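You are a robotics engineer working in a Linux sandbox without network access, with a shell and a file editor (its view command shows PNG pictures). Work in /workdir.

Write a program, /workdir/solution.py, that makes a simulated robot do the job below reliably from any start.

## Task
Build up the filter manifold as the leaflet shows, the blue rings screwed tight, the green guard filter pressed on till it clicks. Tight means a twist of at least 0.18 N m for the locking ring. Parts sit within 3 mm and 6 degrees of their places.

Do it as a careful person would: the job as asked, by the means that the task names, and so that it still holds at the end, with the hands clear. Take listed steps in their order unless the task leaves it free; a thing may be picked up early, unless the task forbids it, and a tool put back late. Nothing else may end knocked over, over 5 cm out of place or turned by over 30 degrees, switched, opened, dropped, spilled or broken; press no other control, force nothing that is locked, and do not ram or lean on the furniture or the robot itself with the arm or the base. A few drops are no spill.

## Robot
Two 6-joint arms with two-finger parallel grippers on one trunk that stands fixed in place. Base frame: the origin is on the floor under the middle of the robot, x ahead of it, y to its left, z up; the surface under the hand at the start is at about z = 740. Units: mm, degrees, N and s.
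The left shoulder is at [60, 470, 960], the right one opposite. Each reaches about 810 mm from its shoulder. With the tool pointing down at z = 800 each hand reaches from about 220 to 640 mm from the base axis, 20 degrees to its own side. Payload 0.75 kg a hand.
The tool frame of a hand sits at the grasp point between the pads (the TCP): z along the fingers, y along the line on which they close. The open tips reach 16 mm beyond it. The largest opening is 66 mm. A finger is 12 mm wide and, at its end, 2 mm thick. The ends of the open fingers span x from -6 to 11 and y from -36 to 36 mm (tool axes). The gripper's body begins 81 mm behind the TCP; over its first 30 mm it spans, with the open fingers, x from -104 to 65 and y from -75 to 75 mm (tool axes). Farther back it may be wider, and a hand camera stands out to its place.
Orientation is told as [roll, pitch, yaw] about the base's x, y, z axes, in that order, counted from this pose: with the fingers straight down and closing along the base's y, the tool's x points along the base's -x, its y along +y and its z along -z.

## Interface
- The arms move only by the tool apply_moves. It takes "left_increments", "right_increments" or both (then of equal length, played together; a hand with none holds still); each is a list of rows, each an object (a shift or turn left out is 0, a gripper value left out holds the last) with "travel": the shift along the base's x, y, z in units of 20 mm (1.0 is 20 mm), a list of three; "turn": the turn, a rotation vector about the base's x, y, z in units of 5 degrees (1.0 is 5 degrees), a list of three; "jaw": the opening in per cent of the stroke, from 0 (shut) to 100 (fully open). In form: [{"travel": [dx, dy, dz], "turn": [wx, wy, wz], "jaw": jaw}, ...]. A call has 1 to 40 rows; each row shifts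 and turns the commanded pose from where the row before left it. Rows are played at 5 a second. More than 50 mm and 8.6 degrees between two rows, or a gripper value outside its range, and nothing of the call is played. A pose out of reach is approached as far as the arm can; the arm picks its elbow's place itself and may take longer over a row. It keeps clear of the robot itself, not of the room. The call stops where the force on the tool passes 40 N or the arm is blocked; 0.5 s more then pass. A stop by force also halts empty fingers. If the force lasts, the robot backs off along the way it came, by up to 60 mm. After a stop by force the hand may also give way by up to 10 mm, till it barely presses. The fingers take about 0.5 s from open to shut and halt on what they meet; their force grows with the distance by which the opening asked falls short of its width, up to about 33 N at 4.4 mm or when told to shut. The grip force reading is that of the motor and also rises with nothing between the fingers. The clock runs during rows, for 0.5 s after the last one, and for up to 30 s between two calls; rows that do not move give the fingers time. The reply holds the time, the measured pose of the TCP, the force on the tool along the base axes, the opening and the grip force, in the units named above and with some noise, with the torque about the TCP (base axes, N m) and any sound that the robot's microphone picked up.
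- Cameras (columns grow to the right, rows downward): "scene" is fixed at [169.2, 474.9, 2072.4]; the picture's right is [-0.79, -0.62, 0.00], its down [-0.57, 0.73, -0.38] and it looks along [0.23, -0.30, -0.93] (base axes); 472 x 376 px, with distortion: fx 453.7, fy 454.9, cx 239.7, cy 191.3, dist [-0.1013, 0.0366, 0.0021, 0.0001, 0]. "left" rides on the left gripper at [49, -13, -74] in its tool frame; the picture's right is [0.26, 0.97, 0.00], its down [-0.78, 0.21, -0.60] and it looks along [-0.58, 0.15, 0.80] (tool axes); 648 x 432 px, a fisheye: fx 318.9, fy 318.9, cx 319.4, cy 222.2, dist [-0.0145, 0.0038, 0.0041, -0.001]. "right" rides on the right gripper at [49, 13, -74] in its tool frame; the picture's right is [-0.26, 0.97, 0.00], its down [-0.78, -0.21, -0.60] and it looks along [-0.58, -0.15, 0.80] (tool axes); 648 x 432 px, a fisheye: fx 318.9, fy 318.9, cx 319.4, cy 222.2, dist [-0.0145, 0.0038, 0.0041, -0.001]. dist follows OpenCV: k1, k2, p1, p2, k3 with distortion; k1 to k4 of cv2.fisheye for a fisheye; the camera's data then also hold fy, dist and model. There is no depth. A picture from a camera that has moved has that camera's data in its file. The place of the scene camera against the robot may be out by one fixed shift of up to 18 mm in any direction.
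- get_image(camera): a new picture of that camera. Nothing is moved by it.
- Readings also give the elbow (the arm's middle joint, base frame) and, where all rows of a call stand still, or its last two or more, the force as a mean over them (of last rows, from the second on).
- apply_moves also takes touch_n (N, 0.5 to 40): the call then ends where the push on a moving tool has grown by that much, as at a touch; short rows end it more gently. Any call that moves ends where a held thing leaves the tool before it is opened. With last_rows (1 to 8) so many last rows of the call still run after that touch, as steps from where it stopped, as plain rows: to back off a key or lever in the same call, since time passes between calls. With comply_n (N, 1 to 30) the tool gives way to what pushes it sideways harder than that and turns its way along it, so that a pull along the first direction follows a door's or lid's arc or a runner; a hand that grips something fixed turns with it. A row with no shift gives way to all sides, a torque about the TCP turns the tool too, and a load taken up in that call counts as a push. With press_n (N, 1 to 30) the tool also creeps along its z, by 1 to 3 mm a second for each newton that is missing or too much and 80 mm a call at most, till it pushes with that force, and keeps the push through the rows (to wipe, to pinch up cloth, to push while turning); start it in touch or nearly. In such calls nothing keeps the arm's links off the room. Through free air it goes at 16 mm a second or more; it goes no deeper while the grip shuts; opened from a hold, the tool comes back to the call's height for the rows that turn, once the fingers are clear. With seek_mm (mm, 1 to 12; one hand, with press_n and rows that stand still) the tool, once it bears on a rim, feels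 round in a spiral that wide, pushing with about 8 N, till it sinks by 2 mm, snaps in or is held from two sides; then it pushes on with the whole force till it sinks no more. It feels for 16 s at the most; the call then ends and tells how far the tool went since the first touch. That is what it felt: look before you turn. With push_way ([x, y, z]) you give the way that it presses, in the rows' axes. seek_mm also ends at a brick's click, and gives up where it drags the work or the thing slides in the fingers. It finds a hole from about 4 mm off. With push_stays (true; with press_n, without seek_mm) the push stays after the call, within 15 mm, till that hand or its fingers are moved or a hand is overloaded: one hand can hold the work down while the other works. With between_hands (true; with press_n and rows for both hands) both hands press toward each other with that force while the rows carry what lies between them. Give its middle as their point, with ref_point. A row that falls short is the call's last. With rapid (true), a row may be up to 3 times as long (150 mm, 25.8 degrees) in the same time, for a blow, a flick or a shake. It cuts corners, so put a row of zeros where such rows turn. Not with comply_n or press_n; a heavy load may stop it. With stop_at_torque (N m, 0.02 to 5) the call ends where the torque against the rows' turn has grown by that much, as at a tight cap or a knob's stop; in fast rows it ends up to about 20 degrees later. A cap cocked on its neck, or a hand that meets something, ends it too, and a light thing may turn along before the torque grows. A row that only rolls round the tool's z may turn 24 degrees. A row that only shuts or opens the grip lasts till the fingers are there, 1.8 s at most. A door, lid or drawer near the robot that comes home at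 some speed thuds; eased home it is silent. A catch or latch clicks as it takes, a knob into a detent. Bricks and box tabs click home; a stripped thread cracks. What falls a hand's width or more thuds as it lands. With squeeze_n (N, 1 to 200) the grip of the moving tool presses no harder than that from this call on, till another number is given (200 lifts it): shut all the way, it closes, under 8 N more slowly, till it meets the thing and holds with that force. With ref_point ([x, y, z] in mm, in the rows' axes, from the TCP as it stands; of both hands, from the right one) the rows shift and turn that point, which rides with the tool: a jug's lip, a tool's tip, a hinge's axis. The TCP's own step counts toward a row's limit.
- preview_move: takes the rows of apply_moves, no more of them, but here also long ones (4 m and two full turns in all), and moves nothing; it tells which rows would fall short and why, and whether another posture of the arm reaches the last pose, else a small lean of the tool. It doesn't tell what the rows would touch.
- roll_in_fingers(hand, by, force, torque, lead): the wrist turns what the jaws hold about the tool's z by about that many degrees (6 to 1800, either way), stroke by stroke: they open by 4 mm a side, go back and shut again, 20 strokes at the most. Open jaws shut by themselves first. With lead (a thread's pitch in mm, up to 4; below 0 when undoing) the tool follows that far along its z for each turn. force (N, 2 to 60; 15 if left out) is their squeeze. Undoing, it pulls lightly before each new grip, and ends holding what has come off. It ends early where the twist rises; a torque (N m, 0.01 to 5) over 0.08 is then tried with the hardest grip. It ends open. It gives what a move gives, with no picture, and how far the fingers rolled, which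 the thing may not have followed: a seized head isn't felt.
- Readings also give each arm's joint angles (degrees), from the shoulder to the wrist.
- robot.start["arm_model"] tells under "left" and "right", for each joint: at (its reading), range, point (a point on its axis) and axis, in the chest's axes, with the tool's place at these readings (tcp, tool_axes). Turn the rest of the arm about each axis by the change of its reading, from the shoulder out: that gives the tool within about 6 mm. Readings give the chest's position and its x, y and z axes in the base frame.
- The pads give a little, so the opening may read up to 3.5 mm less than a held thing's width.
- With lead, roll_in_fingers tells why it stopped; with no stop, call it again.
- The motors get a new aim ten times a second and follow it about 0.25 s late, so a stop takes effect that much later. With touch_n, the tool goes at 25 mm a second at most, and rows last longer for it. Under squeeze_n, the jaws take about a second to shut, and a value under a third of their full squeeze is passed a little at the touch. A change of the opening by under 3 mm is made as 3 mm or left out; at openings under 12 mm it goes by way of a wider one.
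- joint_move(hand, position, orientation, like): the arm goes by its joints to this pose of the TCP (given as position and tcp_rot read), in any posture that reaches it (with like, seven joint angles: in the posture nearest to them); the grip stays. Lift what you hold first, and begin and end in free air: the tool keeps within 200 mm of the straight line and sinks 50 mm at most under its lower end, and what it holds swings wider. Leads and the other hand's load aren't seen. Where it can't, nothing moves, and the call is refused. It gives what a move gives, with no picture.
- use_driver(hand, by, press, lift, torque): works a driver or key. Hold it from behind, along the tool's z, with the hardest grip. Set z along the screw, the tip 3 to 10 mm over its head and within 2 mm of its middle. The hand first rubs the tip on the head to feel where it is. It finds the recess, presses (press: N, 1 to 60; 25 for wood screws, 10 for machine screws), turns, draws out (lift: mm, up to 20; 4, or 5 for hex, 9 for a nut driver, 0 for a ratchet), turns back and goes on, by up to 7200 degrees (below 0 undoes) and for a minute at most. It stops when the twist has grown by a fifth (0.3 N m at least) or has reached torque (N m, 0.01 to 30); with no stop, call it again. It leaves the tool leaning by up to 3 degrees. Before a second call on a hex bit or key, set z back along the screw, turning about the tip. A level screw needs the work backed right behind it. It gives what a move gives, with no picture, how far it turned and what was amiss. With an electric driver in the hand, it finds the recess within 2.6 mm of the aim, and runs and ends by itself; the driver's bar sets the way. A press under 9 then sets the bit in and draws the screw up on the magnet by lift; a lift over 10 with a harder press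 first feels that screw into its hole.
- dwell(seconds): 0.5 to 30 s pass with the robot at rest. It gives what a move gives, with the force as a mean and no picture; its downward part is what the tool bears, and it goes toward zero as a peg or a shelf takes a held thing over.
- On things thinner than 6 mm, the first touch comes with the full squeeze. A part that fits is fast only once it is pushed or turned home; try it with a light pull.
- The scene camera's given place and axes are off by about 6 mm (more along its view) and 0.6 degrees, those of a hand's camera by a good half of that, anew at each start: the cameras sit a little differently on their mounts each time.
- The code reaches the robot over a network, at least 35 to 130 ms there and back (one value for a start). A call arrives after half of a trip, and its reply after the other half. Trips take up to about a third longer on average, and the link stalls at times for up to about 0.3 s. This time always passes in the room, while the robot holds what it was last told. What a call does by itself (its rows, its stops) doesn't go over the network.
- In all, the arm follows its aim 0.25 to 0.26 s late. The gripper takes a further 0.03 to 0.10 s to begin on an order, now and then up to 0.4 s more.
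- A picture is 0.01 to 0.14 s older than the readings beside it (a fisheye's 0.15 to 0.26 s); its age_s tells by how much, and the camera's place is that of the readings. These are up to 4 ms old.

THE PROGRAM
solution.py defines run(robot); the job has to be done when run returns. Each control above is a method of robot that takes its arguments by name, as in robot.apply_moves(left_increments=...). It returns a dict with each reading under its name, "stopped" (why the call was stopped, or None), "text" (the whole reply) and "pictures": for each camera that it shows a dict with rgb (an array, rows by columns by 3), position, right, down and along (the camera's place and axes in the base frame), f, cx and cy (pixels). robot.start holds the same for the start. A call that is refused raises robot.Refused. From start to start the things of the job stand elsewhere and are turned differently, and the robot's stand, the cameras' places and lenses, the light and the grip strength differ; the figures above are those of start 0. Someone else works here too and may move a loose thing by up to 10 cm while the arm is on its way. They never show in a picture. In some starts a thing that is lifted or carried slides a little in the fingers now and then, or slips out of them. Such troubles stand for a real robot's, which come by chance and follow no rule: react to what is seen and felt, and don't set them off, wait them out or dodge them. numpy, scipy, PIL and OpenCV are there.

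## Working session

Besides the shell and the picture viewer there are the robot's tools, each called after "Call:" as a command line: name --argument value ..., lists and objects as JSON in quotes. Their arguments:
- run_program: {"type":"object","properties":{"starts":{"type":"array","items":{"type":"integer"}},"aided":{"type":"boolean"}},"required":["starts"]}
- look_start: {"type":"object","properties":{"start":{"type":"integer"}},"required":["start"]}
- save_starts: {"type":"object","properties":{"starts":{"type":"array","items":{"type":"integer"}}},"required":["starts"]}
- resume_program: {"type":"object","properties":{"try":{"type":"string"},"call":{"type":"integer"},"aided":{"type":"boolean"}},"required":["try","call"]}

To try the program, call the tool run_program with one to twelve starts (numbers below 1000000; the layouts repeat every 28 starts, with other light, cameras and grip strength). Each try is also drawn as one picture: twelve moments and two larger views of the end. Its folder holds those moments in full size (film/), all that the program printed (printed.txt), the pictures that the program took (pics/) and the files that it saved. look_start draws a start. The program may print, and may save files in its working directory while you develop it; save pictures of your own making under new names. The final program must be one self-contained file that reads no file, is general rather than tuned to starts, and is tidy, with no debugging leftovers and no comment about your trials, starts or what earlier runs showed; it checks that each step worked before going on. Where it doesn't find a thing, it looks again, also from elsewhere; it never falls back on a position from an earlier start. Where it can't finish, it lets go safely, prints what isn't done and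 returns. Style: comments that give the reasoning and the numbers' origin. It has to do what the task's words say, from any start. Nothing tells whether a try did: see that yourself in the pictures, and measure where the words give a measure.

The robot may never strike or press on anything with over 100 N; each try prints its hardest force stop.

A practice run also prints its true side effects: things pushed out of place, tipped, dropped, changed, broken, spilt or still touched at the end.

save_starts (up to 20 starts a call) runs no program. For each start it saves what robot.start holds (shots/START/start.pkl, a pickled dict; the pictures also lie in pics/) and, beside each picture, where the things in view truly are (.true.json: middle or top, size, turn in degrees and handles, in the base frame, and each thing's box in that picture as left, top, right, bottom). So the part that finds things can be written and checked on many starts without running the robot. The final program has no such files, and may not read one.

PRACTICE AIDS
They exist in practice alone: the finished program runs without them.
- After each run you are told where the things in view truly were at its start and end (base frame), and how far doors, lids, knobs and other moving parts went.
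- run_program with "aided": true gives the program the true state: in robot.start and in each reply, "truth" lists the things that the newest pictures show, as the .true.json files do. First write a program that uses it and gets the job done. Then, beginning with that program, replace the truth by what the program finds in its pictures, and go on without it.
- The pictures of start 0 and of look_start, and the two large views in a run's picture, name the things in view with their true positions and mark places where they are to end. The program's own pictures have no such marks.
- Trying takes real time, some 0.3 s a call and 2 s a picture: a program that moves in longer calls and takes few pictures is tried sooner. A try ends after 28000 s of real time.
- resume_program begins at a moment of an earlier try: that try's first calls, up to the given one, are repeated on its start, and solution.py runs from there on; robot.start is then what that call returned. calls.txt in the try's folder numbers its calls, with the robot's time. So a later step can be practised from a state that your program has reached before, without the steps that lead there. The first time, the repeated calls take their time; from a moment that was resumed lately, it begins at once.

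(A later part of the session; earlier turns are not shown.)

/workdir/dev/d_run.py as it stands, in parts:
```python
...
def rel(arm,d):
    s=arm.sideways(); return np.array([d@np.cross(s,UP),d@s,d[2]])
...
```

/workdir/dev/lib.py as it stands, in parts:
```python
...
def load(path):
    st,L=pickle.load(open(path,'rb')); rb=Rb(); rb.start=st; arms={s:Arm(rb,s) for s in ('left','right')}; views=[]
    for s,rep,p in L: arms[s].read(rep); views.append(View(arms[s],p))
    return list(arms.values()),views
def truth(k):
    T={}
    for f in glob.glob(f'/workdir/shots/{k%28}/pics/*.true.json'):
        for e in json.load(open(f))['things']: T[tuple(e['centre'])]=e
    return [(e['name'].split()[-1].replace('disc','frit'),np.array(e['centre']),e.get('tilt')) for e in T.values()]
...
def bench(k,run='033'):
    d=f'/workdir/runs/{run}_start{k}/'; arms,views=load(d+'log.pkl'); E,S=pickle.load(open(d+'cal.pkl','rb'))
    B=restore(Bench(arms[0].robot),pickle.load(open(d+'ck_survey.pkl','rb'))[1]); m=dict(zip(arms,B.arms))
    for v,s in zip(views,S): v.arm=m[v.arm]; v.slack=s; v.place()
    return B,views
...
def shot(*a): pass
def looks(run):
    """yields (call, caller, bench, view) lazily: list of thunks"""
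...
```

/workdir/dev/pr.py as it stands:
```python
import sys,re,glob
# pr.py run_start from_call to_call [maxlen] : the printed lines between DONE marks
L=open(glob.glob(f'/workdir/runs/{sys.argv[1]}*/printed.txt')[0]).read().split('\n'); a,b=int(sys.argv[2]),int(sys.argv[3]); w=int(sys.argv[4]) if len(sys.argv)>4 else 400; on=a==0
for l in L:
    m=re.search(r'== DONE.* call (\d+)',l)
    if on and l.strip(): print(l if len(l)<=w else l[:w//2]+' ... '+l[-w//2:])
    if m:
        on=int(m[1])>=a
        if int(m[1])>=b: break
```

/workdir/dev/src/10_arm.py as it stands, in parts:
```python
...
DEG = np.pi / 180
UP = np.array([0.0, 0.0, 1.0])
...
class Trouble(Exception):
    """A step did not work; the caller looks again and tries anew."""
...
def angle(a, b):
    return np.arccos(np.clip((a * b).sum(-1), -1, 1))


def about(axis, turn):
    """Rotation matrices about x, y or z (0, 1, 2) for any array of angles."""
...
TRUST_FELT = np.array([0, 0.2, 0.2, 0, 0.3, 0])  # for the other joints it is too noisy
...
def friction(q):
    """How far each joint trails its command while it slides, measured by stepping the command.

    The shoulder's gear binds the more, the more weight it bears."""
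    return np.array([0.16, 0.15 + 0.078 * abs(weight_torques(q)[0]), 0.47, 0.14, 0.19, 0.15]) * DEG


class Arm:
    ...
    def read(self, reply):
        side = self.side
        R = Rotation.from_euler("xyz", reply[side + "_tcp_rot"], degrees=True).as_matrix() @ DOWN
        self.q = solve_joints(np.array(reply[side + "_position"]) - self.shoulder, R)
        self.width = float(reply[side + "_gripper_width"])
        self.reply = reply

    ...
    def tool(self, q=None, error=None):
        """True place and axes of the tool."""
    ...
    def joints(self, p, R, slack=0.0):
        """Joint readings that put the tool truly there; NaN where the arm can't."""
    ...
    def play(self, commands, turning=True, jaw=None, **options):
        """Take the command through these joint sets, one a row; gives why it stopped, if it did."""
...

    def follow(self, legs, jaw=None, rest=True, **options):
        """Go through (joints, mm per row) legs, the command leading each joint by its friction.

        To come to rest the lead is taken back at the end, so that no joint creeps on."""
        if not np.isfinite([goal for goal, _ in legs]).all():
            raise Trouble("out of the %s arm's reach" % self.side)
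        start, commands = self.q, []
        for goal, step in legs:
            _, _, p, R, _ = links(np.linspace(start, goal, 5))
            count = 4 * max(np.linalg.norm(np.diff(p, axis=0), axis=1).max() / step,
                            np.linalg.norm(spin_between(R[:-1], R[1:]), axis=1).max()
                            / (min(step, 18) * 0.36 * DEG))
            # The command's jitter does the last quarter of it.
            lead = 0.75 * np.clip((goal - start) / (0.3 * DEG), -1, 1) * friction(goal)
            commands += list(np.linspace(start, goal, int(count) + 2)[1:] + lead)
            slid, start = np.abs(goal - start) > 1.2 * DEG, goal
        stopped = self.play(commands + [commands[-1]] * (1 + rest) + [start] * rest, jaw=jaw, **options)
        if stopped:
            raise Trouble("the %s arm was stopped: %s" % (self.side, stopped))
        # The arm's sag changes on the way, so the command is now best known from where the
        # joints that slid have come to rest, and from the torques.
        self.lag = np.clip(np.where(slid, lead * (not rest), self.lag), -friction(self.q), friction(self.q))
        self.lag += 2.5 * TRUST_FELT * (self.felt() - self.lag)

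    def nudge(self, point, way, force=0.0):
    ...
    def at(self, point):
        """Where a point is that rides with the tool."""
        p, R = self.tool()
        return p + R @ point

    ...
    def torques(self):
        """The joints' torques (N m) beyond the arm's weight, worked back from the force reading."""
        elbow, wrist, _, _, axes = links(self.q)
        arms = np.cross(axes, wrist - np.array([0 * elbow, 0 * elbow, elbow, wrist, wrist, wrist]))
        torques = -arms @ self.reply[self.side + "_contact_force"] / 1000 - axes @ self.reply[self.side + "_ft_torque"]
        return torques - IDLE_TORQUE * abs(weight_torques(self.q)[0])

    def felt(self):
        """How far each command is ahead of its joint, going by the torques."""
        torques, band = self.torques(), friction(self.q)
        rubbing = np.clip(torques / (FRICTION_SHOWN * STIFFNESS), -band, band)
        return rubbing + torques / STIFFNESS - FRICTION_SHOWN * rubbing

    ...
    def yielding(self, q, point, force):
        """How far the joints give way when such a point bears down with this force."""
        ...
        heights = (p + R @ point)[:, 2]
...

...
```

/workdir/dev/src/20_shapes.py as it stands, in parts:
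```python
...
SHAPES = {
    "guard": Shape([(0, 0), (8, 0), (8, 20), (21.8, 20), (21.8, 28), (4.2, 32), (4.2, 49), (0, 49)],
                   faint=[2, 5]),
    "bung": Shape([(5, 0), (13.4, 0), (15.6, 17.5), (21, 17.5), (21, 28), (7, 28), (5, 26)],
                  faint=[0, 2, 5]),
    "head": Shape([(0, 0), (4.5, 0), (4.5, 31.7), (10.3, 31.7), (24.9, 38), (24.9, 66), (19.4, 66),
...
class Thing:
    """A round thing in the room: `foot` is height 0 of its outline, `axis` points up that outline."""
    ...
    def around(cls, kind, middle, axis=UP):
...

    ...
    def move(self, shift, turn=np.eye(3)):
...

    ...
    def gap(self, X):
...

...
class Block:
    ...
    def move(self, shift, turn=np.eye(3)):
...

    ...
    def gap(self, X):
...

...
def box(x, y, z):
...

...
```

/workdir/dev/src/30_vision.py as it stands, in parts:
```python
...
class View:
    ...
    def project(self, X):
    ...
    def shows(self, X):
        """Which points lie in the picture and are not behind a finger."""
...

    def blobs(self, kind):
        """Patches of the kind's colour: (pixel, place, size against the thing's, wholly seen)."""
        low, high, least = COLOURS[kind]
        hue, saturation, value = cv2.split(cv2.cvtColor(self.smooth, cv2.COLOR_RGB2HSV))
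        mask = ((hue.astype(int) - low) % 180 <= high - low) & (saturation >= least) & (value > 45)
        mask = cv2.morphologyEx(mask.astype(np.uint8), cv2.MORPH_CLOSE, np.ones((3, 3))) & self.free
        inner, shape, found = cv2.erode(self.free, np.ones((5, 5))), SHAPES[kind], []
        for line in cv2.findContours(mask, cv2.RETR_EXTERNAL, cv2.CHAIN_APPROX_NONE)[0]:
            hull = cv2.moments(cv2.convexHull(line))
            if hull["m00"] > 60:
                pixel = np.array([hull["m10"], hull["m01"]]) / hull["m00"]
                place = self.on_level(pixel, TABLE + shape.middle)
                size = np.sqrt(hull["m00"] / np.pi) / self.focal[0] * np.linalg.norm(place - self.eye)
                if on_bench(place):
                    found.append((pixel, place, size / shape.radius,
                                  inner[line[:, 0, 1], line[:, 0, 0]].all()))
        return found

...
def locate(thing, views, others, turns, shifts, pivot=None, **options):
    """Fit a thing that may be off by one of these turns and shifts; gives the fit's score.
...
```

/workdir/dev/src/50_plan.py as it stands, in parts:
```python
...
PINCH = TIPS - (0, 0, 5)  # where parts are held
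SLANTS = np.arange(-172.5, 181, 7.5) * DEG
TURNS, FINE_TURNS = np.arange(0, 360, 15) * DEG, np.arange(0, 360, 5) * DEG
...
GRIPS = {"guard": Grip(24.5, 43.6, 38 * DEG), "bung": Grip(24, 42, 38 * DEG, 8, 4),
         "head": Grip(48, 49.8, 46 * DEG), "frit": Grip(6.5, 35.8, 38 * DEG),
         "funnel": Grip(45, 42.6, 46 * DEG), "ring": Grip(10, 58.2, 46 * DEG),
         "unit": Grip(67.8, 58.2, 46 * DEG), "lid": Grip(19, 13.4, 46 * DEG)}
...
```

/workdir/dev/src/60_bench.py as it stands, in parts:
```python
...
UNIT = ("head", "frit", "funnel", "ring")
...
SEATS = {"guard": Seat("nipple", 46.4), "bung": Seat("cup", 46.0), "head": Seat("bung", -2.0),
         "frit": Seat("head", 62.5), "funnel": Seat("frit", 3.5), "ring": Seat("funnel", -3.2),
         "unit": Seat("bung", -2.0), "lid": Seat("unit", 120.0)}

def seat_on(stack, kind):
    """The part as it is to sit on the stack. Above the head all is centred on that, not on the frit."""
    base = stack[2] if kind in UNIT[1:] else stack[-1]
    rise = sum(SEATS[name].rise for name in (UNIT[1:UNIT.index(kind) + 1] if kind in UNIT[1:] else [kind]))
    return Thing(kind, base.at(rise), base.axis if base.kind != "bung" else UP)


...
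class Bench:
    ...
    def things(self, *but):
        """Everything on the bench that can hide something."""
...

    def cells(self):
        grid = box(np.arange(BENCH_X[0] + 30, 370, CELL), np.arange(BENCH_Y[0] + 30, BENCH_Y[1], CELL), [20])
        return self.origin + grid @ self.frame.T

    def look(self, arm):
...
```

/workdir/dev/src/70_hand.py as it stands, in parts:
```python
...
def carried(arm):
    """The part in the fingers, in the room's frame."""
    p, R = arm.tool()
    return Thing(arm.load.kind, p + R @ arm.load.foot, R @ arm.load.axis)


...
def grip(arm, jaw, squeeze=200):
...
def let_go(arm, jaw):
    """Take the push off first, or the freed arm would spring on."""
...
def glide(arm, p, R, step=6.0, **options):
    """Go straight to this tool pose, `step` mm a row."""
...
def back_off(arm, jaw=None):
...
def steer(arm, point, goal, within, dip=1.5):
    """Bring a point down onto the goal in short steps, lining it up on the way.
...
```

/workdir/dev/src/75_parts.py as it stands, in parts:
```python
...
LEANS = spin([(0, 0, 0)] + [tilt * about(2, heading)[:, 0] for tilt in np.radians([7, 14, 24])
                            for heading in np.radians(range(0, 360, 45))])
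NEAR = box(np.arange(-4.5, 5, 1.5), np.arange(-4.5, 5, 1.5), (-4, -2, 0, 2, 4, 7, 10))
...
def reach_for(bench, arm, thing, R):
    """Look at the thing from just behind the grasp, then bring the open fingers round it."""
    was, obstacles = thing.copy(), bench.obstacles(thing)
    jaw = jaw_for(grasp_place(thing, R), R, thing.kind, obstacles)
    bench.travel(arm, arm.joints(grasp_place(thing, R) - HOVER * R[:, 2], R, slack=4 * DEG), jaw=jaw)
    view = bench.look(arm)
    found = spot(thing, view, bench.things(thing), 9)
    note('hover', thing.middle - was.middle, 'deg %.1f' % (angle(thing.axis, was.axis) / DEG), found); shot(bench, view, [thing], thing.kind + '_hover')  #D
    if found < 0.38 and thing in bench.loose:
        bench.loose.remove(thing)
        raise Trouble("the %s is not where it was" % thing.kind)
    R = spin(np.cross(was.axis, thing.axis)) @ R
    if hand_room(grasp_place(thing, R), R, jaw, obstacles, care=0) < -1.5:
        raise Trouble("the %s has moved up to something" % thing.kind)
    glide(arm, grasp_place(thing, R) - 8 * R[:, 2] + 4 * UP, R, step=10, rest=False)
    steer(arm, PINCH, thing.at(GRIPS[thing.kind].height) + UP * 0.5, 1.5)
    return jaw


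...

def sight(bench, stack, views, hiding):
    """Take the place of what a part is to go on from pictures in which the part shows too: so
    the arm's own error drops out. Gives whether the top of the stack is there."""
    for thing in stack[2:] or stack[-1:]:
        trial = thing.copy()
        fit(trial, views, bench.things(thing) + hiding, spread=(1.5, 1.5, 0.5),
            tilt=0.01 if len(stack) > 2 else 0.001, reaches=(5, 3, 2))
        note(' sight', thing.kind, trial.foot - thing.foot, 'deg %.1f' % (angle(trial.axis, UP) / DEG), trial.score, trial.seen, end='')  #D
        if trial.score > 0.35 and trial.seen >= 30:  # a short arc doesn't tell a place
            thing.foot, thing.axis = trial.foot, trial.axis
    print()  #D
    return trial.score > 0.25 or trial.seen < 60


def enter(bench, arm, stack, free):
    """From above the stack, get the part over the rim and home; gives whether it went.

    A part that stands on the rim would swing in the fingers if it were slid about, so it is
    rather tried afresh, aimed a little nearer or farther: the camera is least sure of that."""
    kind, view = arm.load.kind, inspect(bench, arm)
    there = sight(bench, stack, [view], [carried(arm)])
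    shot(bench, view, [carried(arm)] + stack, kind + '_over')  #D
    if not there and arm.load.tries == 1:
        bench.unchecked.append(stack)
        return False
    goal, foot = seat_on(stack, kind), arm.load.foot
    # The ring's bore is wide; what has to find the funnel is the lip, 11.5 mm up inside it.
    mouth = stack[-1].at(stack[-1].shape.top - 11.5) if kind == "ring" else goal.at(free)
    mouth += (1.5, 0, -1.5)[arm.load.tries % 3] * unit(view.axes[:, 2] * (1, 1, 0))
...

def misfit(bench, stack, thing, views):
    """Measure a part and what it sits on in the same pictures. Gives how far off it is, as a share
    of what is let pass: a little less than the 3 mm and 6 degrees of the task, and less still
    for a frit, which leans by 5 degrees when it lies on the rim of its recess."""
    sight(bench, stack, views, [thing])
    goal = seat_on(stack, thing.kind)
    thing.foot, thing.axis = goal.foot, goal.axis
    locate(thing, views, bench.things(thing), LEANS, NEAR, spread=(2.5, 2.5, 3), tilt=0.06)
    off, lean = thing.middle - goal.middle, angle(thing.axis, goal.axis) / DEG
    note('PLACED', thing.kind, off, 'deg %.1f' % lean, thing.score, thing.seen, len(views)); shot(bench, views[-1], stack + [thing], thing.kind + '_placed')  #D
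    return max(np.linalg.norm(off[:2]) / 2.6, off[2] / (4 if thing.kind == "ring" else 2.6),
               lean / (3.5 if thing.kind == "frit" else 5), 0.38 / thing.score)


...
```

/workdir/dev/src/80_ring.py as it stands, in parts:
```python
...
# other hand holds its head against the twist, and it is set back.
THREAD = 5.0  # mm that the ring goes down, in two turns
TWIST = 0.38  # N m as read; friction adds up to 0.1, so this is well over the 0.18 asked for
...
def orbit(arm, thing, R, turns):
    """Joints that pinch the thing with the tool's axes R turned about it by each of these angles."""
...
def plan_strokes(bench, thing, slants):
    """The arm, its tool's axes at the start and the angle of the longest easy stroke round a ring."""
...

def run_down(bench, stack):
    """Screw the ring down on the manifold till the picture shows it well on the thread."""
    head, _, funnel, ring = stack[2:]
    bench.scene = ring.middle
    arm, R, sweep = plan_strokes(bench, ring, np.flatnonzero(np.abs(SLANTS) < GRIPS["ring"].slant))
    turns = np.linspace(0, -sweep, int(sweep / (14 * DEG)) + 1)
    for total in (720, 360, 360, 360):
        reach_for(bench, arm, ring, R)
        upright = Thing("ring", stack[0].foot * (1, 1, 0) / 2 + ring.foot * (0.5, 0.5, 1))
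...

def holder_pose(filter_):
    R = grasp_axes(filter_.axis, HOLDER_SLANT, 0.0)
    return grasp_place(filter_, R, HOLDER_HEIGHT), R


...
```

View /tmp/a.png

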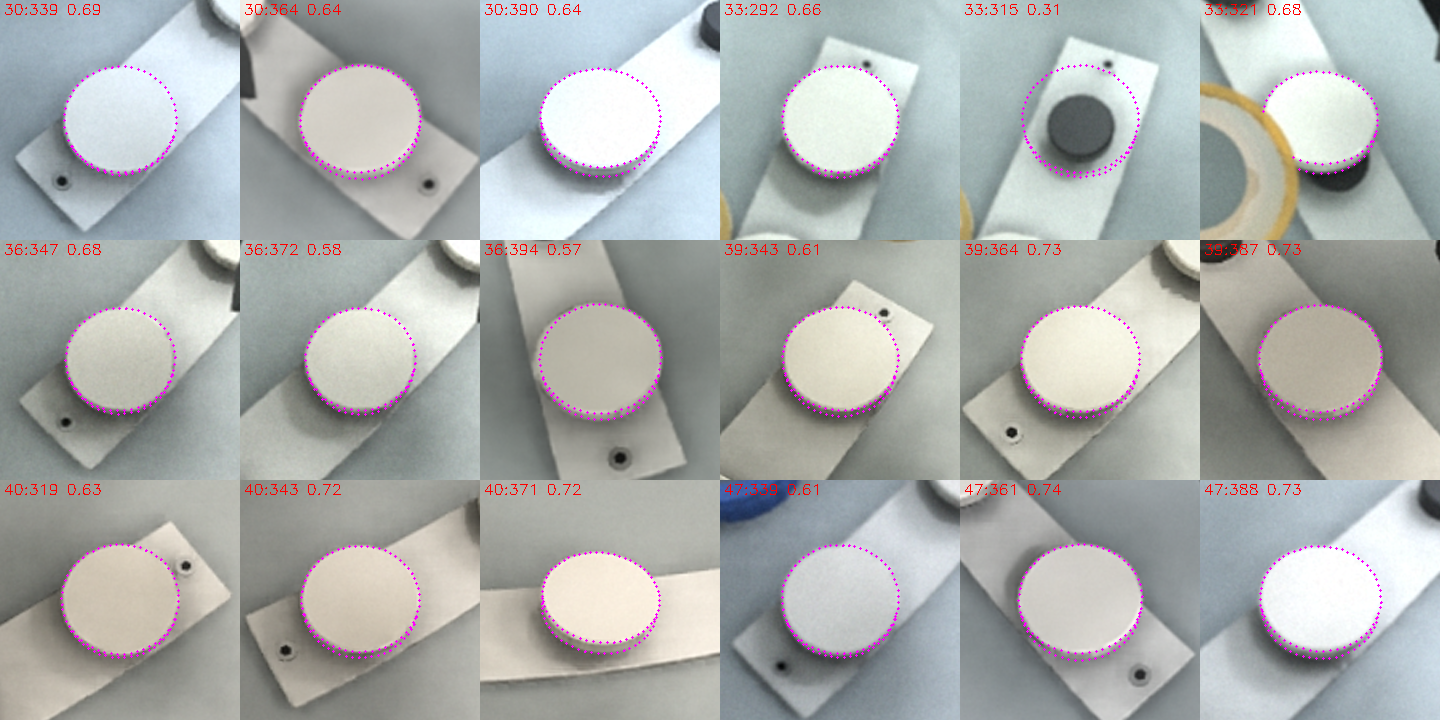

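```bash
cd /workdir/dev; python3 - <<'EOF'
exec(open('/workdir/dev/lib.py').read())
n,D=pickle.load(open('../runs/042_start33/ck_51.pkl','rb'))
for t in D['loose']:
    if t[0]=='frit': print(t[1],t[2],t[3])
print([t for t in truth(33) if t[0]=='frit'])
EOF
cat src/45_find.py
```

```text
[267.4   24.53 754.27] [-0.01 -0.01  1.  ] {'kind': 'frit', 'foot': array([267.4 ,  24.53, 754.27]), 'axis': array([-0.01, -0.01,  1.  ]), 'size': np.float64(18.149655644116226), 'tight': False, 'weigh_at': 0, 'tries': 0, 'score': np.float64(0.7658824460018477), 'seen': 145}
[267.07  82.28 753.2 ] [-0.08 -0.47  0.88] {'kind': 'frit', 'foot': array([267.07,  82.28, 753.2 ]), 'axis': array([-0.08, -0.47,  0.88]), 'size': np.float64(18.149655644116226), 'tight': False, 'weigh_at': 0, 'tries': 0, 'score': np.float64(0.7622096599977414), 'seen': 108}
[267.37  24.58 754.34] [-0.01 -0.    1.  ] {'kind': 'frit', 'foot': array([267.37,  24.58, 754.34]), 'axis': array([-0.01, -0.  ,  1.  ]), 'size': np.float64(18.149655644116226), 'tight': False, 'weigh_at': 0, 'tries': 0, 'score': np.float64(0.7171249787601431), 'seen': 160}
[('frit', array([264., 165., 757.]), 0), ('frit', array([263.,  81., 755.]), 31), ('frit', array([264.,  25., 757.]), 0)]
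# ----------------------------------------------------------------------------- finding things

CELL, BLUR = 45.0, 1.3  # the search goes by squares of so many mm, at first on edges blurred by so many px
SURE = 0.55  # true things show 0.6 to 0.9 of their edges, chance likenesses 0.5 at most

# The work place as measured in pictures, in mm from the bench under the middle cup: x runs
# away from the robot, y along the manifold away from the nipple.
CUPS, NIPPLE = (-100, 0, 100), -160
BENCH_X, BENCH_Y = (-190, 500), (-600, 600)
FRIT_STAND, POST, RACK_FLOOR = -125, 14.0, 5.7
LEAFLET = 422.0, 307.0


def fixtures(origin, frame):
    """The manifold's body, frit stand and rack, which are screwed down as one set, and the walls."""
    solids = [[(13 * np.cos(a), y, 28 + 13 * np.sin(a)) for a in (np.arange(8) + 0.5) * 45 * DEG
               for y in (-170, 150)],
              box((FRIT_STAND - 18, FRIT_STAND + 18), (-104, 104), (0, 4)),
              box((112, 148), (15, 225), (0, 36)), box((107, 153), (1, 239), (0, RACK_FLOOR))]
    for y in (-140, 140):
        solids += [box((-50, 50), (y - 12, y + 12), (0, 5)), box((-20, 20), (y - 5, y + 5), (0, 48))]
    for y in (-70, 0, 70):
        solids += [box((FRIT_STAND - 6, FRIT_STAND + 6), (y - 6, y + 6), (0, POST - 0.5))]
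    walls = [box((-900, 600), (BENCH_Y[1], 700), (0, 900)), box((380, 600), (-900, 700), (0, 90)),
             box((BENCH_X[1], 600), (-900, 700), (0, 900))]  # the low one stands for the stores there
    return [[Block(origin + np.array(corners) @ frame.T) for corners in part] for part in (solids, walls)]


def best_of(found, keep):
    """The (score, thing) pairs that score highest, leaving out near copies."""
    best = []
    for score, thing in sorted(found, key=lambda entry: -entry[0]):
        if len(best) < keep and not any(np.linalg.norm(thing.middle - other.middle) < 9
                                        and thing.axis @ other.axis > 0.9 for _, other in best):
            best.append((score, thing))
    return best


def candidates(kind, poses, places, views, keep, known=()):
    """The best matches of the kind in these poses (axis, height) round the places.

    Blurred edges forgive the coarse steps of the first pass; the second one is sharp."""
    grid, rough, sharp = level_grid(CELL / 2 - 2.5, 5), [], []
    models = [Thing.around(kind, UP * (TABLE + height), axis) for axis, height in poses]
    probes = np.array([bulk[np.arange(10) * len(bulk) // 10] for bulk in (model.bulk for model in models)])
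    for place, seen_by in zip(places, views_of(places, views, 4)):
        if seen_by:
            things = [Thing(kind, model.foot + place * (1, 1, 0), model.axis) for model in models]
            scores = slide(things, seen_by, grid, BLUR, 32)
            for other in known:
                if other.gap(things[0].middle) < things[0].size + CELL / 2:
                    scores *= other.gap(probes[:, None] + grid[:, None] + place * (1, 1, 0)).min(-1) > -5
            for i in np.argsort(-scores.max(1))[:4]:
                things[i].move(grid[scores[i].argmax()])
                rough.append((scores[i].max(), things[i]))
    rough, grid = [thing for _, thing in best_of(rough, 12 * keep)], level_grid(4.5, 1.5)
    for thing, seen_by in zip(rough, views_of([thing.middle for thing in rough], views, 4)):
        turns = np.radians([-10, -5, 0, 5, 10] if abs(thing.axis[2]) < 0.99 else [0])
        things = [Thing.around(kind, thing.middle, axis) for axis in about(2, turns) @ thing.axis]
        if seen_by:
            scores = slide(things, seen_by, grid)
            i, j = np.unravel_index(scores.argmax(), scores.shape)
            things[i].move(grid[j])
            sharp.append((scores[i, j], things[i]))
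    return [thing for _, thing in best_of(sharp, keep)]


def busy_cells(cells, views):
    """Those squares of the bench that show edges which no known thing accounts for."""
    grid = level_grid(CELL / 2 + 10, 3)

    def share(view, cell):
        grain = cv2.remap(view.grain(BLUR), view.project(cell + grid)[None], None, cv2.INTER_NEAREST,
                          borderValue=(100, 100, 100))[0] / 100 - 1
        return (np.hypot(grain[:, 0], grain[:, 1]) > 0.6).sum() / (grain[:, 2].sum() + 50)

    return [cell for cell, seen_by in zip(cells, views_of(cells, views, 4))
            if seen_by and np.median([share(view, cell) for view in seen_by]) > 0.02]


def blob_places(kind, views):
    places = [place for view in views for _, place, size, _ in view.blobs(kind) if 0.4 < size < 2.0]
    return [np.mean(members, 0) for members in group(places, places, 18)]


def clash(a, b):
    """Whether two things would take up the same room."""
    return b.gap(np.vstack([a.bulk, a.middle])).min() < -3.5 or (isinstance(b, Thing) and a.gap(b.bulk).min() < -3.5)


def refit(thing, views, others, **options):
    return fit(thing, views_of([thing.middle], views, 6)[0], others, **options)


def find_manifold(views, cells):
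    """The cups and the nipple, from any two cups that stand the right way apart."""
    cups = [cup for cup in candidates("cup", [(UP, SHAPES["cup"].middle)], cells, views, 6)
            if refit(cup, views, (), spread=(10, 10, 2), tilt=0.001) > 0.45]
    best, found = 1.0, None
    for (a, b), (ya, yb) in itertools.product(itertools.permutations(cups, 2),
                                              itertools.combinations(CUPS, 2)):
        way = (b.foot - a.foot) * (1, 1, 0) / (yb - ya)
        if abs(np.linalg.norm(way) - 1) < 0.04:
            origin = np.r_[a.foot[:2], TABLE] - way * ya
            seats = [Thing("cup", origin + way * y) for y in CUPS] + [Thing("nipple", origin + way * NIPPLE)]
            score = sum(slide([seat], views_of([seat.middle], views, 6)[0], level_grid(2, 1)).max()
                        for seat in seats)
            if score > best:
                best, found = score, seats
    return found


def find_leaflet(views, pairs):
    """The leaning card behind the work: the plane of its print, then its edges, then its prop."""
    spots = np.vstack([X[np.abs(offset) < 1] for _, _, X, _, offset, _ in crossings(pairs)])
    spots = spots[(spots[:, 2] > TABLE + 15) & (spots[:, 2] < TABLE + 300) & (np.abs(spots[:, 1]) < 550)]
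    normals = np.array([about(2, yaw) @ about(1, -tilt) @ UP for yaw in np.arange(-40, 41, 2) * DEG
                        for tilt in np.arange(50, 81, 2) * DEG])
    counts = np.array([np.bincount(np.clip(-(spots @ normal) / 6 + 200, 0, 500).astype(int), minlength=501)
                       for normal in normals])
    best, layer = np.unravel_index(counts.argmax(), counts.shape)
    normal, depth = normals[best], (199.5 - layer) * 6
    for _ in range(3):
        on = spots[np.abs(spots @ normal - depth) < 4]
        fitted = np.linalg.svd(on - on.mean(0), full_matrices=False)[2][2]
        normal = fitted * np.sign(fitted @ normal)
        depth = on.mean(0) @ normal
    down, along, _ = frame_of(normal).T
    foot = on.mean(0) + down * (TABLE - on[:, 2].mean()) / down[2]
    face = foot + box((-LEAFLET[1], 0), (-LEAFLET[0] / 2, LEAFLET[0] / 2), (-2, 0)) @ frame_of(normal).T
    cards = [Block(face + shift * along) for shift in range(-120, 121, 16)]
    shifts = np.arange(-8, 8, 2.0)[:, None] * along
    best, shift = divmod(slide(cards, views, shifts, count=60).argmax(), len(shifts))
    face = cards[best].corners + shifts[shift]
    return Block(np.vstack([face, face * (1, 1, 0) + UP * TABLE]))
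```

```bash
cd /workdir/dev; python3 pr.py 042_start39 669 5000 260 | head -24; echo; python3 pr.py 042_start47 780 967 330 | grep -v "stroke\|regrip" | cut -c1-330; python3 pr.py 042_start39 470 500 330 | head -6
```

```text
STROKES left slant 8 90.00 7.62
hover [-0.1 -0.2  0. ] deg 0.4 0.70
(-4.2 1.1 12.1|0)(0.0 -0.4 4.4|-0)(-0.4 -1.4 0.8|-1) stroke [-0.6 -0.3  1.2] 57.40 [0.9 2.2 0.7] [-7.7  9.3 10.9] [-0.26 -0.41 0.05]
 stroke [-2.7 -0.8 -7.5] 56.90 [ 1.9  4.3 -7.9] [-7.4  8.9  3.5] [-0.46 -0.63 0.04]
 stroke [-1.2 -1.3 -4.4] 57.00 [ 1.1  3.3 -6. ] [-6.3  6.8  6.2] [-0.46 -0.63 0.05]
 stroke [-2.5 -1.3 -7.3] 57.00 [ 1.2  3.6 -7.8] [-7.4  6.2  4.1] [-0.45 -0.55 0.01]
 stroke [-3.5 -1.2 -6.7] 57.50 [ 1.5  4.7 -7.2] [-6.1  8.6  6.4] [-0.35 -0.52 0.05]
 stroke [-2.1 -1.6 -6.7] 57.40 [ 1.8  3.4 -7.6] [-7.7  7.4  5. ] [-0.52 -0.43 0.05]
 stroke [-2.  -1.4 -5.1] 57.40 [ 2.2  3.3 -6.1] [-7.9  8.1  6.3] [-0.42 -0.40 0.07]
 stroke [-1.  -1.1 -4.4] 57.10 [ 1.9  3.4 -4.8] [-5.   6.2  7.4] [-0.43 -0.70 0.03]
trying again: out of the left arm's reach
STROKES left slant 8 90.00 7.48
hover [-0.3 -0.3 -1.7] deg 0.6 0.69
(-3.5 0.4 14.2|-0)(0.1 0.3 5.7|1)(0.2 0.3 1.9|-1)(0.4 0.3 1.7|-3)(0.3 0.2 1.7|-3)(-0.2 -0.0 0.9|-4) stroke [-0.6  0.2  1.3] 57.30 [1.5 4.4 0.7] [-5.1  4.9 10.3] [-0.32 -0.38 0.13]
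 stroke [-2.3 -0.  -5.6] 56.90 [ 1.6  6.1 -6.8] [-5.3  6.4  7.2] [-0.43 -0.66 0.09]
 stroke [-3.7 -1.4 -6.1] 57.00 [ 1.2  7.2 -6.5] [-5.9  8.6  7.1] [-0.37 -0.63 0.07]
 stroke [-2.1 -0.9 -8.7] 56.90 [ 1.1  5.  -8.3] [-4.   4.9  3.4] [-0.34 -0.52 0.09]
 stroke [-0.7 -0.1 -3.7] 57.10 [ 2.2  4.4 -3.3] [-6.7  7.9  8.5] [-0.38 -0.51 0.10]
 stroke [-2.2  0.3 -8.8] 56.90 [ 1.8  5.5 -8.6] [-5.2  7.5  4.6] [-0.53 -0.58 0.10]
 stroke [-3.5 -1.4 -7.2] 57.20 [ 1.   6.3 -8.3] [-8.5  8.4  5.8] [-0.32 -0.50 0.13]
 stroke [-3.8 -0.2 -8.4] 57.10 [ 1.4  6.3 -9.3] [-7.7  7.7  4.3] [-0.41 -0.58 0.06]
trying again: out of the left arm's reach
STROKES left slant 8 90.00 7.67
hover [ 0.5  0.5 -1.1] deg 0.5 0.74

PLAN ring right [387.3 101.3 749. ] slant 38 cost 6.9 [437.1 -53.3 740.7]
hover [ 0.8 -0.1  0.1] deg 0.4 0.76
(-4.3 4.6 8.8|0)(-0.5 -0.1 4.1|0)(0.1 0.4 1.9|0)(-1.2 0.2 0.3|-1)shut [-1.2  0.3  0.6] 57.50
inspect [-0.5  0.9  0.8] deg 0.1 0.67 w 57.50
trying again: no clear way for the right arm
PLAN ring right [ 3.4  0.8 13. ] slant 38 cost 2.8 level 0 [437.1 -53.3 740.7]
inspect [-0.   0.5  0.3] deg 0.5 0.76 w 57.50
 sight head [0. 0. 0.] deg 2.1 0.00 0 sight frit [0. 0. 0.] deg 1.2 0.00 0 sight funnel [ 0.1 -0.8  1.3] deg 3.8 0.56 96
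(-1.3 1.6 22.5|-0)(-0.2 2.9 9.2|1)(0.7 1.1 5.0|-1)(-0.2 0.1 1.4|-0) >(-0.2 0.1 8.9|-0)(0.1 -0.1 5.0|0)(2.7 -0.4 4.3|2)(1.5 0.2 1.8|1)(-3.3 -0.5 -3.1|-0) >(-2.6 -0.8  ... |-0)(0.5 -0.4 16.4|0)(2.9 -1.4 14.3|4)(1.1 -1.6 5.9|3)(2.0 -2.0 5.5|6)(2.5 -2.3 3.6|5)(2.5 -2.1 3.3|4)(2.2 -1.3 1.9|3)(2.2 -1.5 1.8|3) >end [ 2.2 -1.5  0.3] {'N
 sight head [1.9 0.9 0.2] deg 2.0 0.67 38 sight frit [0. 0. 0.] deg 1.2 0.00 0 sight funnel [-1.   0.6  0.3] deg 2.8 0.54 131
PLACED ring [-1.3 -0.6  0.6] deg 1.8 0.70 127 1
== DONE carry_on call 830 t 1365.6 cpu 114
STROKES right slant 7 120.00 5.46
hover [-0.5 -0.2  0. ] deg 0.2 0.77
GONE 3.46 0.76 0.70 [436.7 -53.3 843.6] [437.2 -54.5 850.3]
== DONE run_down call 866 t 1464.8 cpu 115
STROKES right slant 15 120.00 5.08
hover [-2.7  0.8  0.7] deg 0.4 0.48
(0.6 -3.7 10.0|-8)(-0.5 -1.2 5.4|-7)(-1.1 -1.3 0.2|-6)(-0.3 -0.1 0.0|-5)shut [0.  0.  0.6] 57.80
inspect [-0.1  0.3 -0.6] deg 0.2 0.61 w 57.80
LIFT 0.24 0.62
MEET 135.00 8 5.90 8.36 5.70
inspect [ 1.   0.5 -0.4] deg 0.6 0.62 w 57.80
holder sees [ 2.5 -0.3 -0.2] 0.63
holder sees [-0.3  0.6 -0.2] 0.60
holder shut [ 0.8  0.  -0.1] 49.00
[0.16 0.07][0.10 0.01][0.08 0.03][0.04 0.06][0.21 0.21][0.42 0.33]inspect [ 1.3  0.4 -0.5] deg 0.6 0.71 w 57.80
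inspect [ 1.1  0.7 -0.9] deg 0.5 0.68 w 57.80
 sight bung [-0.4 -0.4  0.1] deg 0.0 0.75 55
(0.2 -2.5 12.6|-2)(-1.0 -1.5 3.2|-2)(-1.1 -0.5 1.5|-2)(-0.8 -0.6 -0.5|-1)(-1.2 -0.3 -3.0|-2)(-0.7 0.3 -1.3|-2) >(-0.7 0.3 6.2|-2)(-0.5 0.7 2.0|-2)(-0.0 0.0 -0.9|-2) >(-0.0 0.0 25.6|-2)(-0.6 -0.0 16.8|-2)(-0.6 0.0 7.0|-1)(-0.3 0.1 2.5|2)(-0.2 0.1 2.5|3) >end [0. 0. 1.] {'None'}
 sight bung [-0.2 -0.3  0. ] deg 0.0 0.53 15
PLACED unit [-0.4 -0.5  0.9] deg 0.2 0.50 309 1
== DONE tighten call 916 t 1537.0 cpu 118
PLAN lid right [ 292.3 -221.4  752.6] slant 7 cost 2.2 [437.1 -53.3 740.7]
trying again: the right arm was stopped: stopped in row 3 (right hand): the held thing left the tool; the commanded pose is now the measured one
PLAN lid right [ 292.3 -221.4  752.6] slant 7 cost 2.2 [437.1 -53.3 740.7]
hover [-0.5  0.2 -0.1] deg 0.1 0.80
(-2.0 0.2 12.3|-1)(-0.1 0.2 4.7|-0)(-0.8 -0.2 0.3|0)shut [-0.  -0.7  0.9] 12.20
inspect [-0.3  0.8  0.7] deg 0.9 0.77 w 12.20
inspect [-0.1  1.   1. ] deg 0.3 0.74 w 12.20
 sight unit [-0.1 -2.1  0. ] deg 1.1 0.53 147
(1.3 -2.0 13.2|-10)(-1.4 -0.2 2.8|-9)(-0.6 0.1 2.5|-7)(-0.5 0.1 0.2|-7) >(-0.5 0.1 7.7|-7)(0.4 -0.1 3.3|-6)(1.0 -0.3 3.4|-4)(-0.5 -0.7 3.0|-3)(-0.4 -1.0 2.5|-0)inspect [-0.3  1.   0.9] deg 0.9 0.76 w 12.20
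trying again: the lid did not go home
PLAN lid right [ 3.4  1.  18.4] slant 7 cost 1.8 level 0 [437.1 -53.3 740.7]
inspect [-0.2  0.9  0.6] deg 0.2 0.73 w 12.20
 sight unit [0.7 0.1 0. ] deg 1.2 0.56 150
(0.7 -0.1 9.6|-9)(-1.8 0.3 2.4|-9)(0.6 0.4 2.6|-6)(0.6 0.4 2.6|-5)(-0.3 0.5 0.4|-7) >(-0.3 0.5 7.9|-7)(0.2 0.7 4.2|-4)(0.7 0.4 3.7|-3)(-0.0 0.1 3.4|-1)inspect [-0.3  0.9  1.1] deg 1.0 0.74 w 12.20
trying again: the lid did not go home
PLAN lid right [ 3.3  0.9 18.5] slant 7 cost 1.8 level 0 [437.1 -53.3 740.7]
inspect [-0.4  1.1  1.1] deg 0.2 0.77 w 12.20
 sight unit [-0.5  2.1  0.1] deg 0.5 0.58 149
(-0.8 2.3 9.2|-9)(-0.6 0.4 3.8|-7)(-0.3 0.3 0.7|-8) >(-0.3 0.3 8.2|-8)(-0.8 -0.2 3.1|-7)(0.0 -0.4 2.1|-5)(0.0 -0.5 2.1|-5)(-1.7 -0.5 -3.4|-7) >(-0.3 -0.9 1.1|-7)(0.6 -0.7 0.2|-6) >end [ 0.6 -0.7 -1.3] {'None'}
 sight unit [ 1.1 -0.2  0.3] deg 1.2 0.67 81
PLACED lid [ 1.3 -0.9  1.3] deg 0.7 0.84 152 1
== DONE carry_on call 967 t 1597.6 cpu 123
PLAN funnel right [406.  18. 771.] slant 30 cost 3.9 [440.6  42.6 740.4]
hover [-0.8  0.5  0.1] deg 0.5 0.77
(-3.6 4.6 9.2|-1)(-0.4 0.4 3.0|-0)(0.0 0.2 1.5|1)shut [0.7 0.3 2.2] 41.60
inspect [0.9 0.8 1.4] deg 0.3 0.79 w 41.60
trying again: no clear way for the right arm
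PLAN funnel right [10.9  0.8 24.5] slant 30 cost 1.2 level 0 [440.6  42.6 740.4]
```

```bash
cd /workdir/dev; python3 - <<'EOF'
def sub(p,a,b,n=1):
    p='src/'+p; s=open(p).read(); assert s.count(a)>=1,(p,a); open(p,'w').write(s.replace(a,b) if n==0 else s.replace(a,b,n))
sub('45_find.py','''    return b.gap(np.vstack([a.bulk, a.middle])).min() < -3.5 or (isinstance(b, Thing) and a.gap(b.bulk).min() < -3.5)
''','''    if isinstance(b, Thing) and (b.gap(a.middle) < 0 or a.gap(b.bulk).min() < -3.5):
        return True
    return b.gap(np.vstack([a.bulk, a.middle])).min() < -3.5
''')
sub('60_bench.py','''def seat_on(stack, kind):
    """The part as it is to sit on the stack. Above the head all is centred on that, not on the frit."""
    base = stack[2] if kind in UNIT[1:] else stack[-1]
    rise = sum(SEATS[name].rise for name in (UNIT[1:UNIT.index(kind) + 1] if kind in UNIT[1:] else [kind]))
    return Thing(kind, base.at(rise), base.axis if base.kind != "bung" else UP)
''','''def footing(stack, kind):
    """What a part is centred on: a funnel on the head, as the frit between them has play."""
    return stack[-2] if kind == "funnel" else stack[-1]


def seat_on(stack, kind):
    """The part as it is to sit on the stack."""
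    base = footing(stack, kind)
    return Thing(kind, base.at(SEATS[kind].rise + SEATS["frit"].rise * (kind == "funnel")), base.axis)
''')
sub('60_bench.py','''    def cells(self):''','''    def doubt(self, thing):
        """A part was not seen where it should be: a loose one is then missing, a stack needs a look."""
        self.loose = [other for other in self.loose if other is not thing]
        self.unchecked += [stack for stack in self.stacks if thing in stack]

    def cells(self):''')
sub('30_vision.py','''    def blobs(self, kind):''','''    def brightness(self, X):
        """At those of the points that show."""
        columns, rows = np.int32(self.project(X[self.shows(X)]).round()).T
        return self.smooth[rows, columns].mean(1)

    def blobs(self, kind):''')
sub('75_parts.py','''    if found < 0.38 and thing in bench.loose:
        bench.loose.remove(thing)
''','''    if found < 0.38:
        bench.doubt(thing)
''')
s=open('src/75_parts.py').read(); a=s.index('def sight('); b=s.index('def enter(')
s=s[:a]+'''def sight(bench, stack, kind, views, hiding):
    """Take the place of what a part is to go on from pictures in which the part shows too: so
    the arm's own error, up to 3 mm, drops out. Gives whether it is there."""
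    base = footing(stack, kind)
    trial = Thing.around(base.kind, base.middle)
    locate(trial, views, bench.things(base) + hiding, LEANS[:1], box(*[np.arange(-3, 3.1)] * 2, (-2, 0, 2)),
           spread=(1.5, 1.5, 0.8), tilt=0.01 if len(stack) > 2 else 0.001, reaches=(4, 3, 2))
    note(' sight', base.kind, trial.middle - base.middle, 'deg %.1f' % (angle(trial.axis, UP) / DEG), trial.score, trial.seen)  #D
    if trial.score > 0.35 and trial.seen >= 30:  # a short arc doesn't tell a place
        for thing in stack[2:]:
            if thing is not base:
                thing.move(trial.middle - base.middle)
        base.foot, base.axis = trial.foot, trial.axis
    return trial.score > 0.25 or trial.seen < 60


'''+s[b:]
open('src/75_parts.py','w').write(s)
sub('75_parts.py','there = sight(bench, stack, [view], [carried(arm)])','there = sight(bench, stack, kind, [view], [carried(arm)])')
sub('75_parts.py','''def misfit(bench''','''def holds_frit(head, views):
    """An empty recess has a frit's outline too, but it is no brighter than the rim round it,
    whereas a frit is 1.2 to 1.5 times as bright."""
    circle = about(2, TURNS)[..., 0]
    middle, rim = (np.concatenate([view.brightness(head.at(head.shape.top) + radius * circle) for view in views])
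                   for radius in (12, 22.3))
    return min(len(middle), len(rim)) > 0 and np.median(middle) > 1.12 * np.median(rim)


def misfit(bench''')
sub('75_parts.py','''    sight(bench, stack, views, [thing])
''','''    sight(bench, stack, thing.kind, views, [thing])
''')
sub('75_parts.py','''    off, lean = thing.middle''','''    if thing.kind == "frit" and not holds_frit(stack[-1], views):
        thing.score = 0.0
    off, lean = thing.middle''')
sub('75_parts.py','0.38 / thing.score)','0.38 / (thing.score + 1e-3))')
# pressing strokes keep the exact command
sub('10_arm.py','''    def follow(self, legs, jaw=None, rest=True, **options):
        """Go through (joints, mm per row) legs, the command leading each joint by its friction.

        To come to rest the lead is taken back at the end, so that no joint creeps on."""''','''    def follow(self, legs, jaw=None, rest=True, force=0.0, **options):
        """Go through (joints, mm per row) legs, the command leading each joint by its friction.

        To come to rest the lead is taken back at the end, so that no joint creeps on. With a
        force, the tool bears down with that on what it holds."""''')
sub('10_arm.py','''            commands += list(np.linspace(start, goal, int(count) + 2)[1:] + lead)
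''','''            lead += self.yielding(goal, PINCH, force)
            commands += list(np.linspace(start, goal, int(count) + 2)[1:] + lead)
''')
sub('10_arm.py','''        # The arm's sag changes on the way, so the command is now best known from where the
        # joints that slid have come to rest, and from the torques.
        self.lag = np.clip(np.where(slid, lead * (not rest), self.lag), -friction(self.q), friction(self.q))
        self.lag += 2.5 * TRUST_FELT * (self.felt() - self.lag)
''','''        if not force:
            # The arm's sag changes on the way, so the command is now best known from where the
            # joints that slid have come to rest, and from the torques.
            self.lag = np.clip(np.where(slid, lead * (not rest), self.lag), -friction(self.q), friction(self.q))
            self.lag += 2.5 * TRUST_FELT * (self.felt() - self.lag)
''')
sub('70_hand.py','''    p, R = arm.tool()
    glide(arm, p + way, R, step, **options)
''','''    """Go straight by this way, or by as much of it as is within reach."""
    p, R = arm.tool()
    ends = p + np.multiply.outer((1, 0.85, 0.7, 0.5), way)
    glide(arm, ends[np.isfinite(arm.joints(ends, np.array([R] * 4), slack=8 * DEG)).all(1).argmax()], R, step, **options)
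''')
s=open('src/80_ring.py').read(); a=s.index('def run_down('); b=s.index('def holder_pose(')
s=s[:a]+'''def stroke(arm, ring, way):
    """Close the fingers on the ring, turn it through these joints and let go."""
    steer(arm, PINCH, ring.at(GRIPS["ring"].height), 1.5, dip=2.5)
    grip(arm, 0)
    note(' stroke', rel(arm, arm.at(PINCH) - ring.at(10)), arm.width, end='')  #D
    if arm.width < GRIPS["ring"].width - 3:
        let_go(arm, 66)
        raise Trouble("the fingers missed the ring")
    # Pressed down with 10 N, the head sticks in its bung more than the ring does on the head.
    arm.follow([(q, 14) for q in way[1:]], rest=False, force=10)
    note('', rel(arm, arm.at(PINCH) - ring.at(10)), rel(arm, np.array(arm.reply[arm.side + '_contact_force'])))  #D
    let_go(arm, 66)


def thread_taken(bench, stack, view):
    """How far the ring has gone down, measured against the funnel that it is centred on."""
    funnel, ring = stack[-2:]
    locate(ring, [view], bench.things(ring), LEANS[:1], NEAR - UP * 3, spread=(2.5, 2.5, 3), tilt=0.04)
    funnel.foot, funnel.axis = np.r_[ring.foot[:2], funnel.foot[2]], UP
    locate(funnel, [view], bench.things(funnel), LEANS[:1], box((-1, 0, 1), (-1, 0, 1), (-3, -1.5, 0, 1.5, 3)),
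           spread=(1, 1, 2), tilt=0.04)
    note('GONE', SEATS["ring"].rise - (ring.foot - funnel.foot) @ funnel.axis, ring.score, funnel.score, ring.foot, funnel.foot); shot(bench, view, stack, 'run_down')  #D
    if min(ring.score, funnel.score) < 0.38:
        bench.doubt(ring)
        raise Trouble("the ring has not stayed on its funnel")
    return SEATS["ring"].rise - (ring.foot - funnel.foot) @ funnel.axis


def run_down(bench, stack):
    """Screw the ring down on the manifold till the picture shows it well on the thread."""
    ring = stack[-1]
    bench.scene = ring.middle
    arm, R, sweep = plan_strokes(bench, ring, np.flatnonzero(np.abs(SLANTS) < GRIPS["ring"].slant))
    turns = np.linspace(0, -sweep, int(sweep / (14 * DEG)) + 1)
    for total in (720, 360):
        reach_for(bench, arm, ring, R)
        upright, lowest = Thing.around("ring", ring.middle), seat_on(stack[:-1], "ring").foot[2] - THREAD
        for count in range(int(np.ceil(total * DEG / sweep - 0.01))):
            way = orbit(arm, upright, R, turns)
            if count:
                arm.follow([(q, 18) for q in way[-2::-1]])
            stroke(arm, upright, way)
            upright.foot[2] = max(upright.foot[2] - THREAD * sweep / (720 * DEG), lowest)
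        back_off(arm)
        if thread_taken(bench, stack, bench.look(arm)) > 0.6 * THREAD:
            stack[2:] = [Thing("unit", stack[-2].foot - UP * SHAPES["head"].top)]
            bench.units += 1
            return
    raise Trouble("the ring did not take on its thread")


'''+s[b:]
s=s.replace("THREAD = 5.0  # mm that the ring goes down, in two turns","THREAD = 4.2  # mm that the ring goes down, in two turns (measured in pictures)")
open('src/80_ring.py','w').write(s)
EOF
grep -n "def check_lift" -A16 src/80_ring.py | head -5
cat > /tmp/f.py <<'EOF'
exec(open('/workdir/dev/lib.py').read())
np.set_printoptions(precision=1)
def note(*a,end='\n'): OUT.append(a)
OUT=[]; R=collections.defaultdict(list)
for k in (30,36,40,47):
    for n,c,D,g in looks(f'042_start{k}'):
        if D['scene'] is None or c not in('inspect','mount','run_down'): continue
        st=min(D['stacks'],key=lambda s:np.linalg.norm(s[0][1][:2]-D['scene'][:2])); loads=[a['load'][0] for a in D['arms'] if a['load']]
        if np.linalg.norm(st[0][1][:2]-D['scene'][:2])>10: continue
        B,arm,v=g(); s=min(B.stacks,key=lambda s:np.linalg.norm(s[0].foot[:2]-B.scene[:2])); OUT.clear()
        if c=='run_down':
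            if len(s)==6: R['gone'].append((thread_taken(B,s,v),s[-1].score,s[-2].score,0))
        elif c=='inspect' and arm.load and SEATS[arm.load.kind].on==s[-1].kind and np.linalg.norm(carried(arm).foot[:2]-s[0].foot[:2])<12:
            sight(B,s,arm.load.kind,[v],[carried(arm)]); o=OUT[0]; R['over '+arm.load.kind].append((np.linalg.norm(o[2][:2]),o[2][2],o[4],o[5]))
        elif c=='mount':
            kind=[x for x in SEATS if SEATS[x].on==s[-1].kind]; kind=kind[-1] if B.units>sum(t.kind=='unit' for x in B.stacks for t in x) else kind[0]
            t=seat_on(s,kind); m=misfit(B,s,t,[v]); R['placed '+kind].append((m,t.score,OUT[0][4],OUT[0][5]))
np.set_printoptions(precision=2)
for k in sorted(R): a=np.array(R[k]); print(k,len(a),'min',a.min(0),'med',np.median(a,0),'max',a.max(0))
EOF
python3 /tmp/f.py
```

```text
159:def check_lift(bench, arm, stack, view):
160-    """See that the ring has brought the funnel up with it, and so the head."""
161-    parts = list(stack)
162-    for kind in UNIT[:3]:
163-        parts.append(seat_on(parts, kind))
gone 28 min [3.62 0.66 0.64 0.  ] med [4.03 0.74 0.76 0.  ] max [4.83 0.79 0.85 0.  ]
over bung 12 min [ 0.13 -0.69  0.4  75.  ] med [  0.58   0.33   0.6  107.  ] max [  1.42   0.99   0.69 138.  ]
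over frit 12 min [ 0.19 -0.78  0.49 78.  ] med [  0.49  -0.15   0.66 150.5 ] max [  1.55   0.57   0.79 194.  ]
over funnel 12 min [ 0.   -4.11  0.    0.  ] med [ 0.45 -0.06  0.62 63.5 ] max [  5.38   1.98   0.71 105.  ]
over guard 4 min [ 0.12 -0.89  0.61 40.  ] med [ 0.34 -0.25  0.66 47.  ] max [ 0.64  0.48  0.72 58.  ]
over head 12 min [ 0.29 -1.02  0.38 67.  ] med [ 0.82 -0.63  0.75 81.  ] max [  2.84   0.49   0.83 111.  ]
over lid 13 min [ 0.19 -1.27  0.52 62.  ] med [  0.56  -0.02   0.69 116.  ] max [  2.59   1.45   0.8  147.  ]
over ring 28 min [ 0.06 -2.05  0.6  83.  ] med [  0.75   0.25   0.76 158.5 ] max [  2.92   2.93   0.82 186.  ]
over unit 21 min [ 0.05 -1.79  0.4  39.  ] med [ 0.94 -0.18  0.69 59.  ] max [ 3.1   1.28  0.8  75.  ]
placed bung 12 min [ 0.45  0.73  0.38 15.  ] med [ 0.49  0.8   0.51 22.  ] max [ 0.66  0.84  0.62 44.  ]
placed frit 12 min [  0.45   0.74   0.59 144.  ] med [  0.55   0.8    0.68 158.5 ] max [  0.68   0.85   0.79 180.  ]
placed funnel 12 min [ 0.47  0.61  0.49 35.  ] med [ 0.55  0.73  0.64 60.  ] max [ 0.75  0.81  0.78 75.  ]
placed guard 4 min [0.48 0.7  0.   0.  ] med [0.5  0.76 0.   0.  ] max [ 0.54  0.79  0.48 13.  ]
placed head 12 min [0.45 0.67 0.32 9.  ] med [ 0.5   0.75  0.56 19.  ] max [ 0.56  0.83  0.67 64.  ]
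placed lid 9 min [ 0.45  0.66  0.59 77.  ] med [  0.53   0.71   0.68 105.  ] max [  0.73   0.84   0.72 128.  ]
placed ring 12 min [  0.47   0.72   0.4  161.  ] med [  0.51   0.76   0.71 181.5 ] max [  0.98   0.84   0.84 209.  ]
placed unit 11 min [0.5  0.65 0.   0.  ] med [ 0.55  0.7   0.58 15.  ] max [ 0.59  0.77  0.66 32.  ]
```

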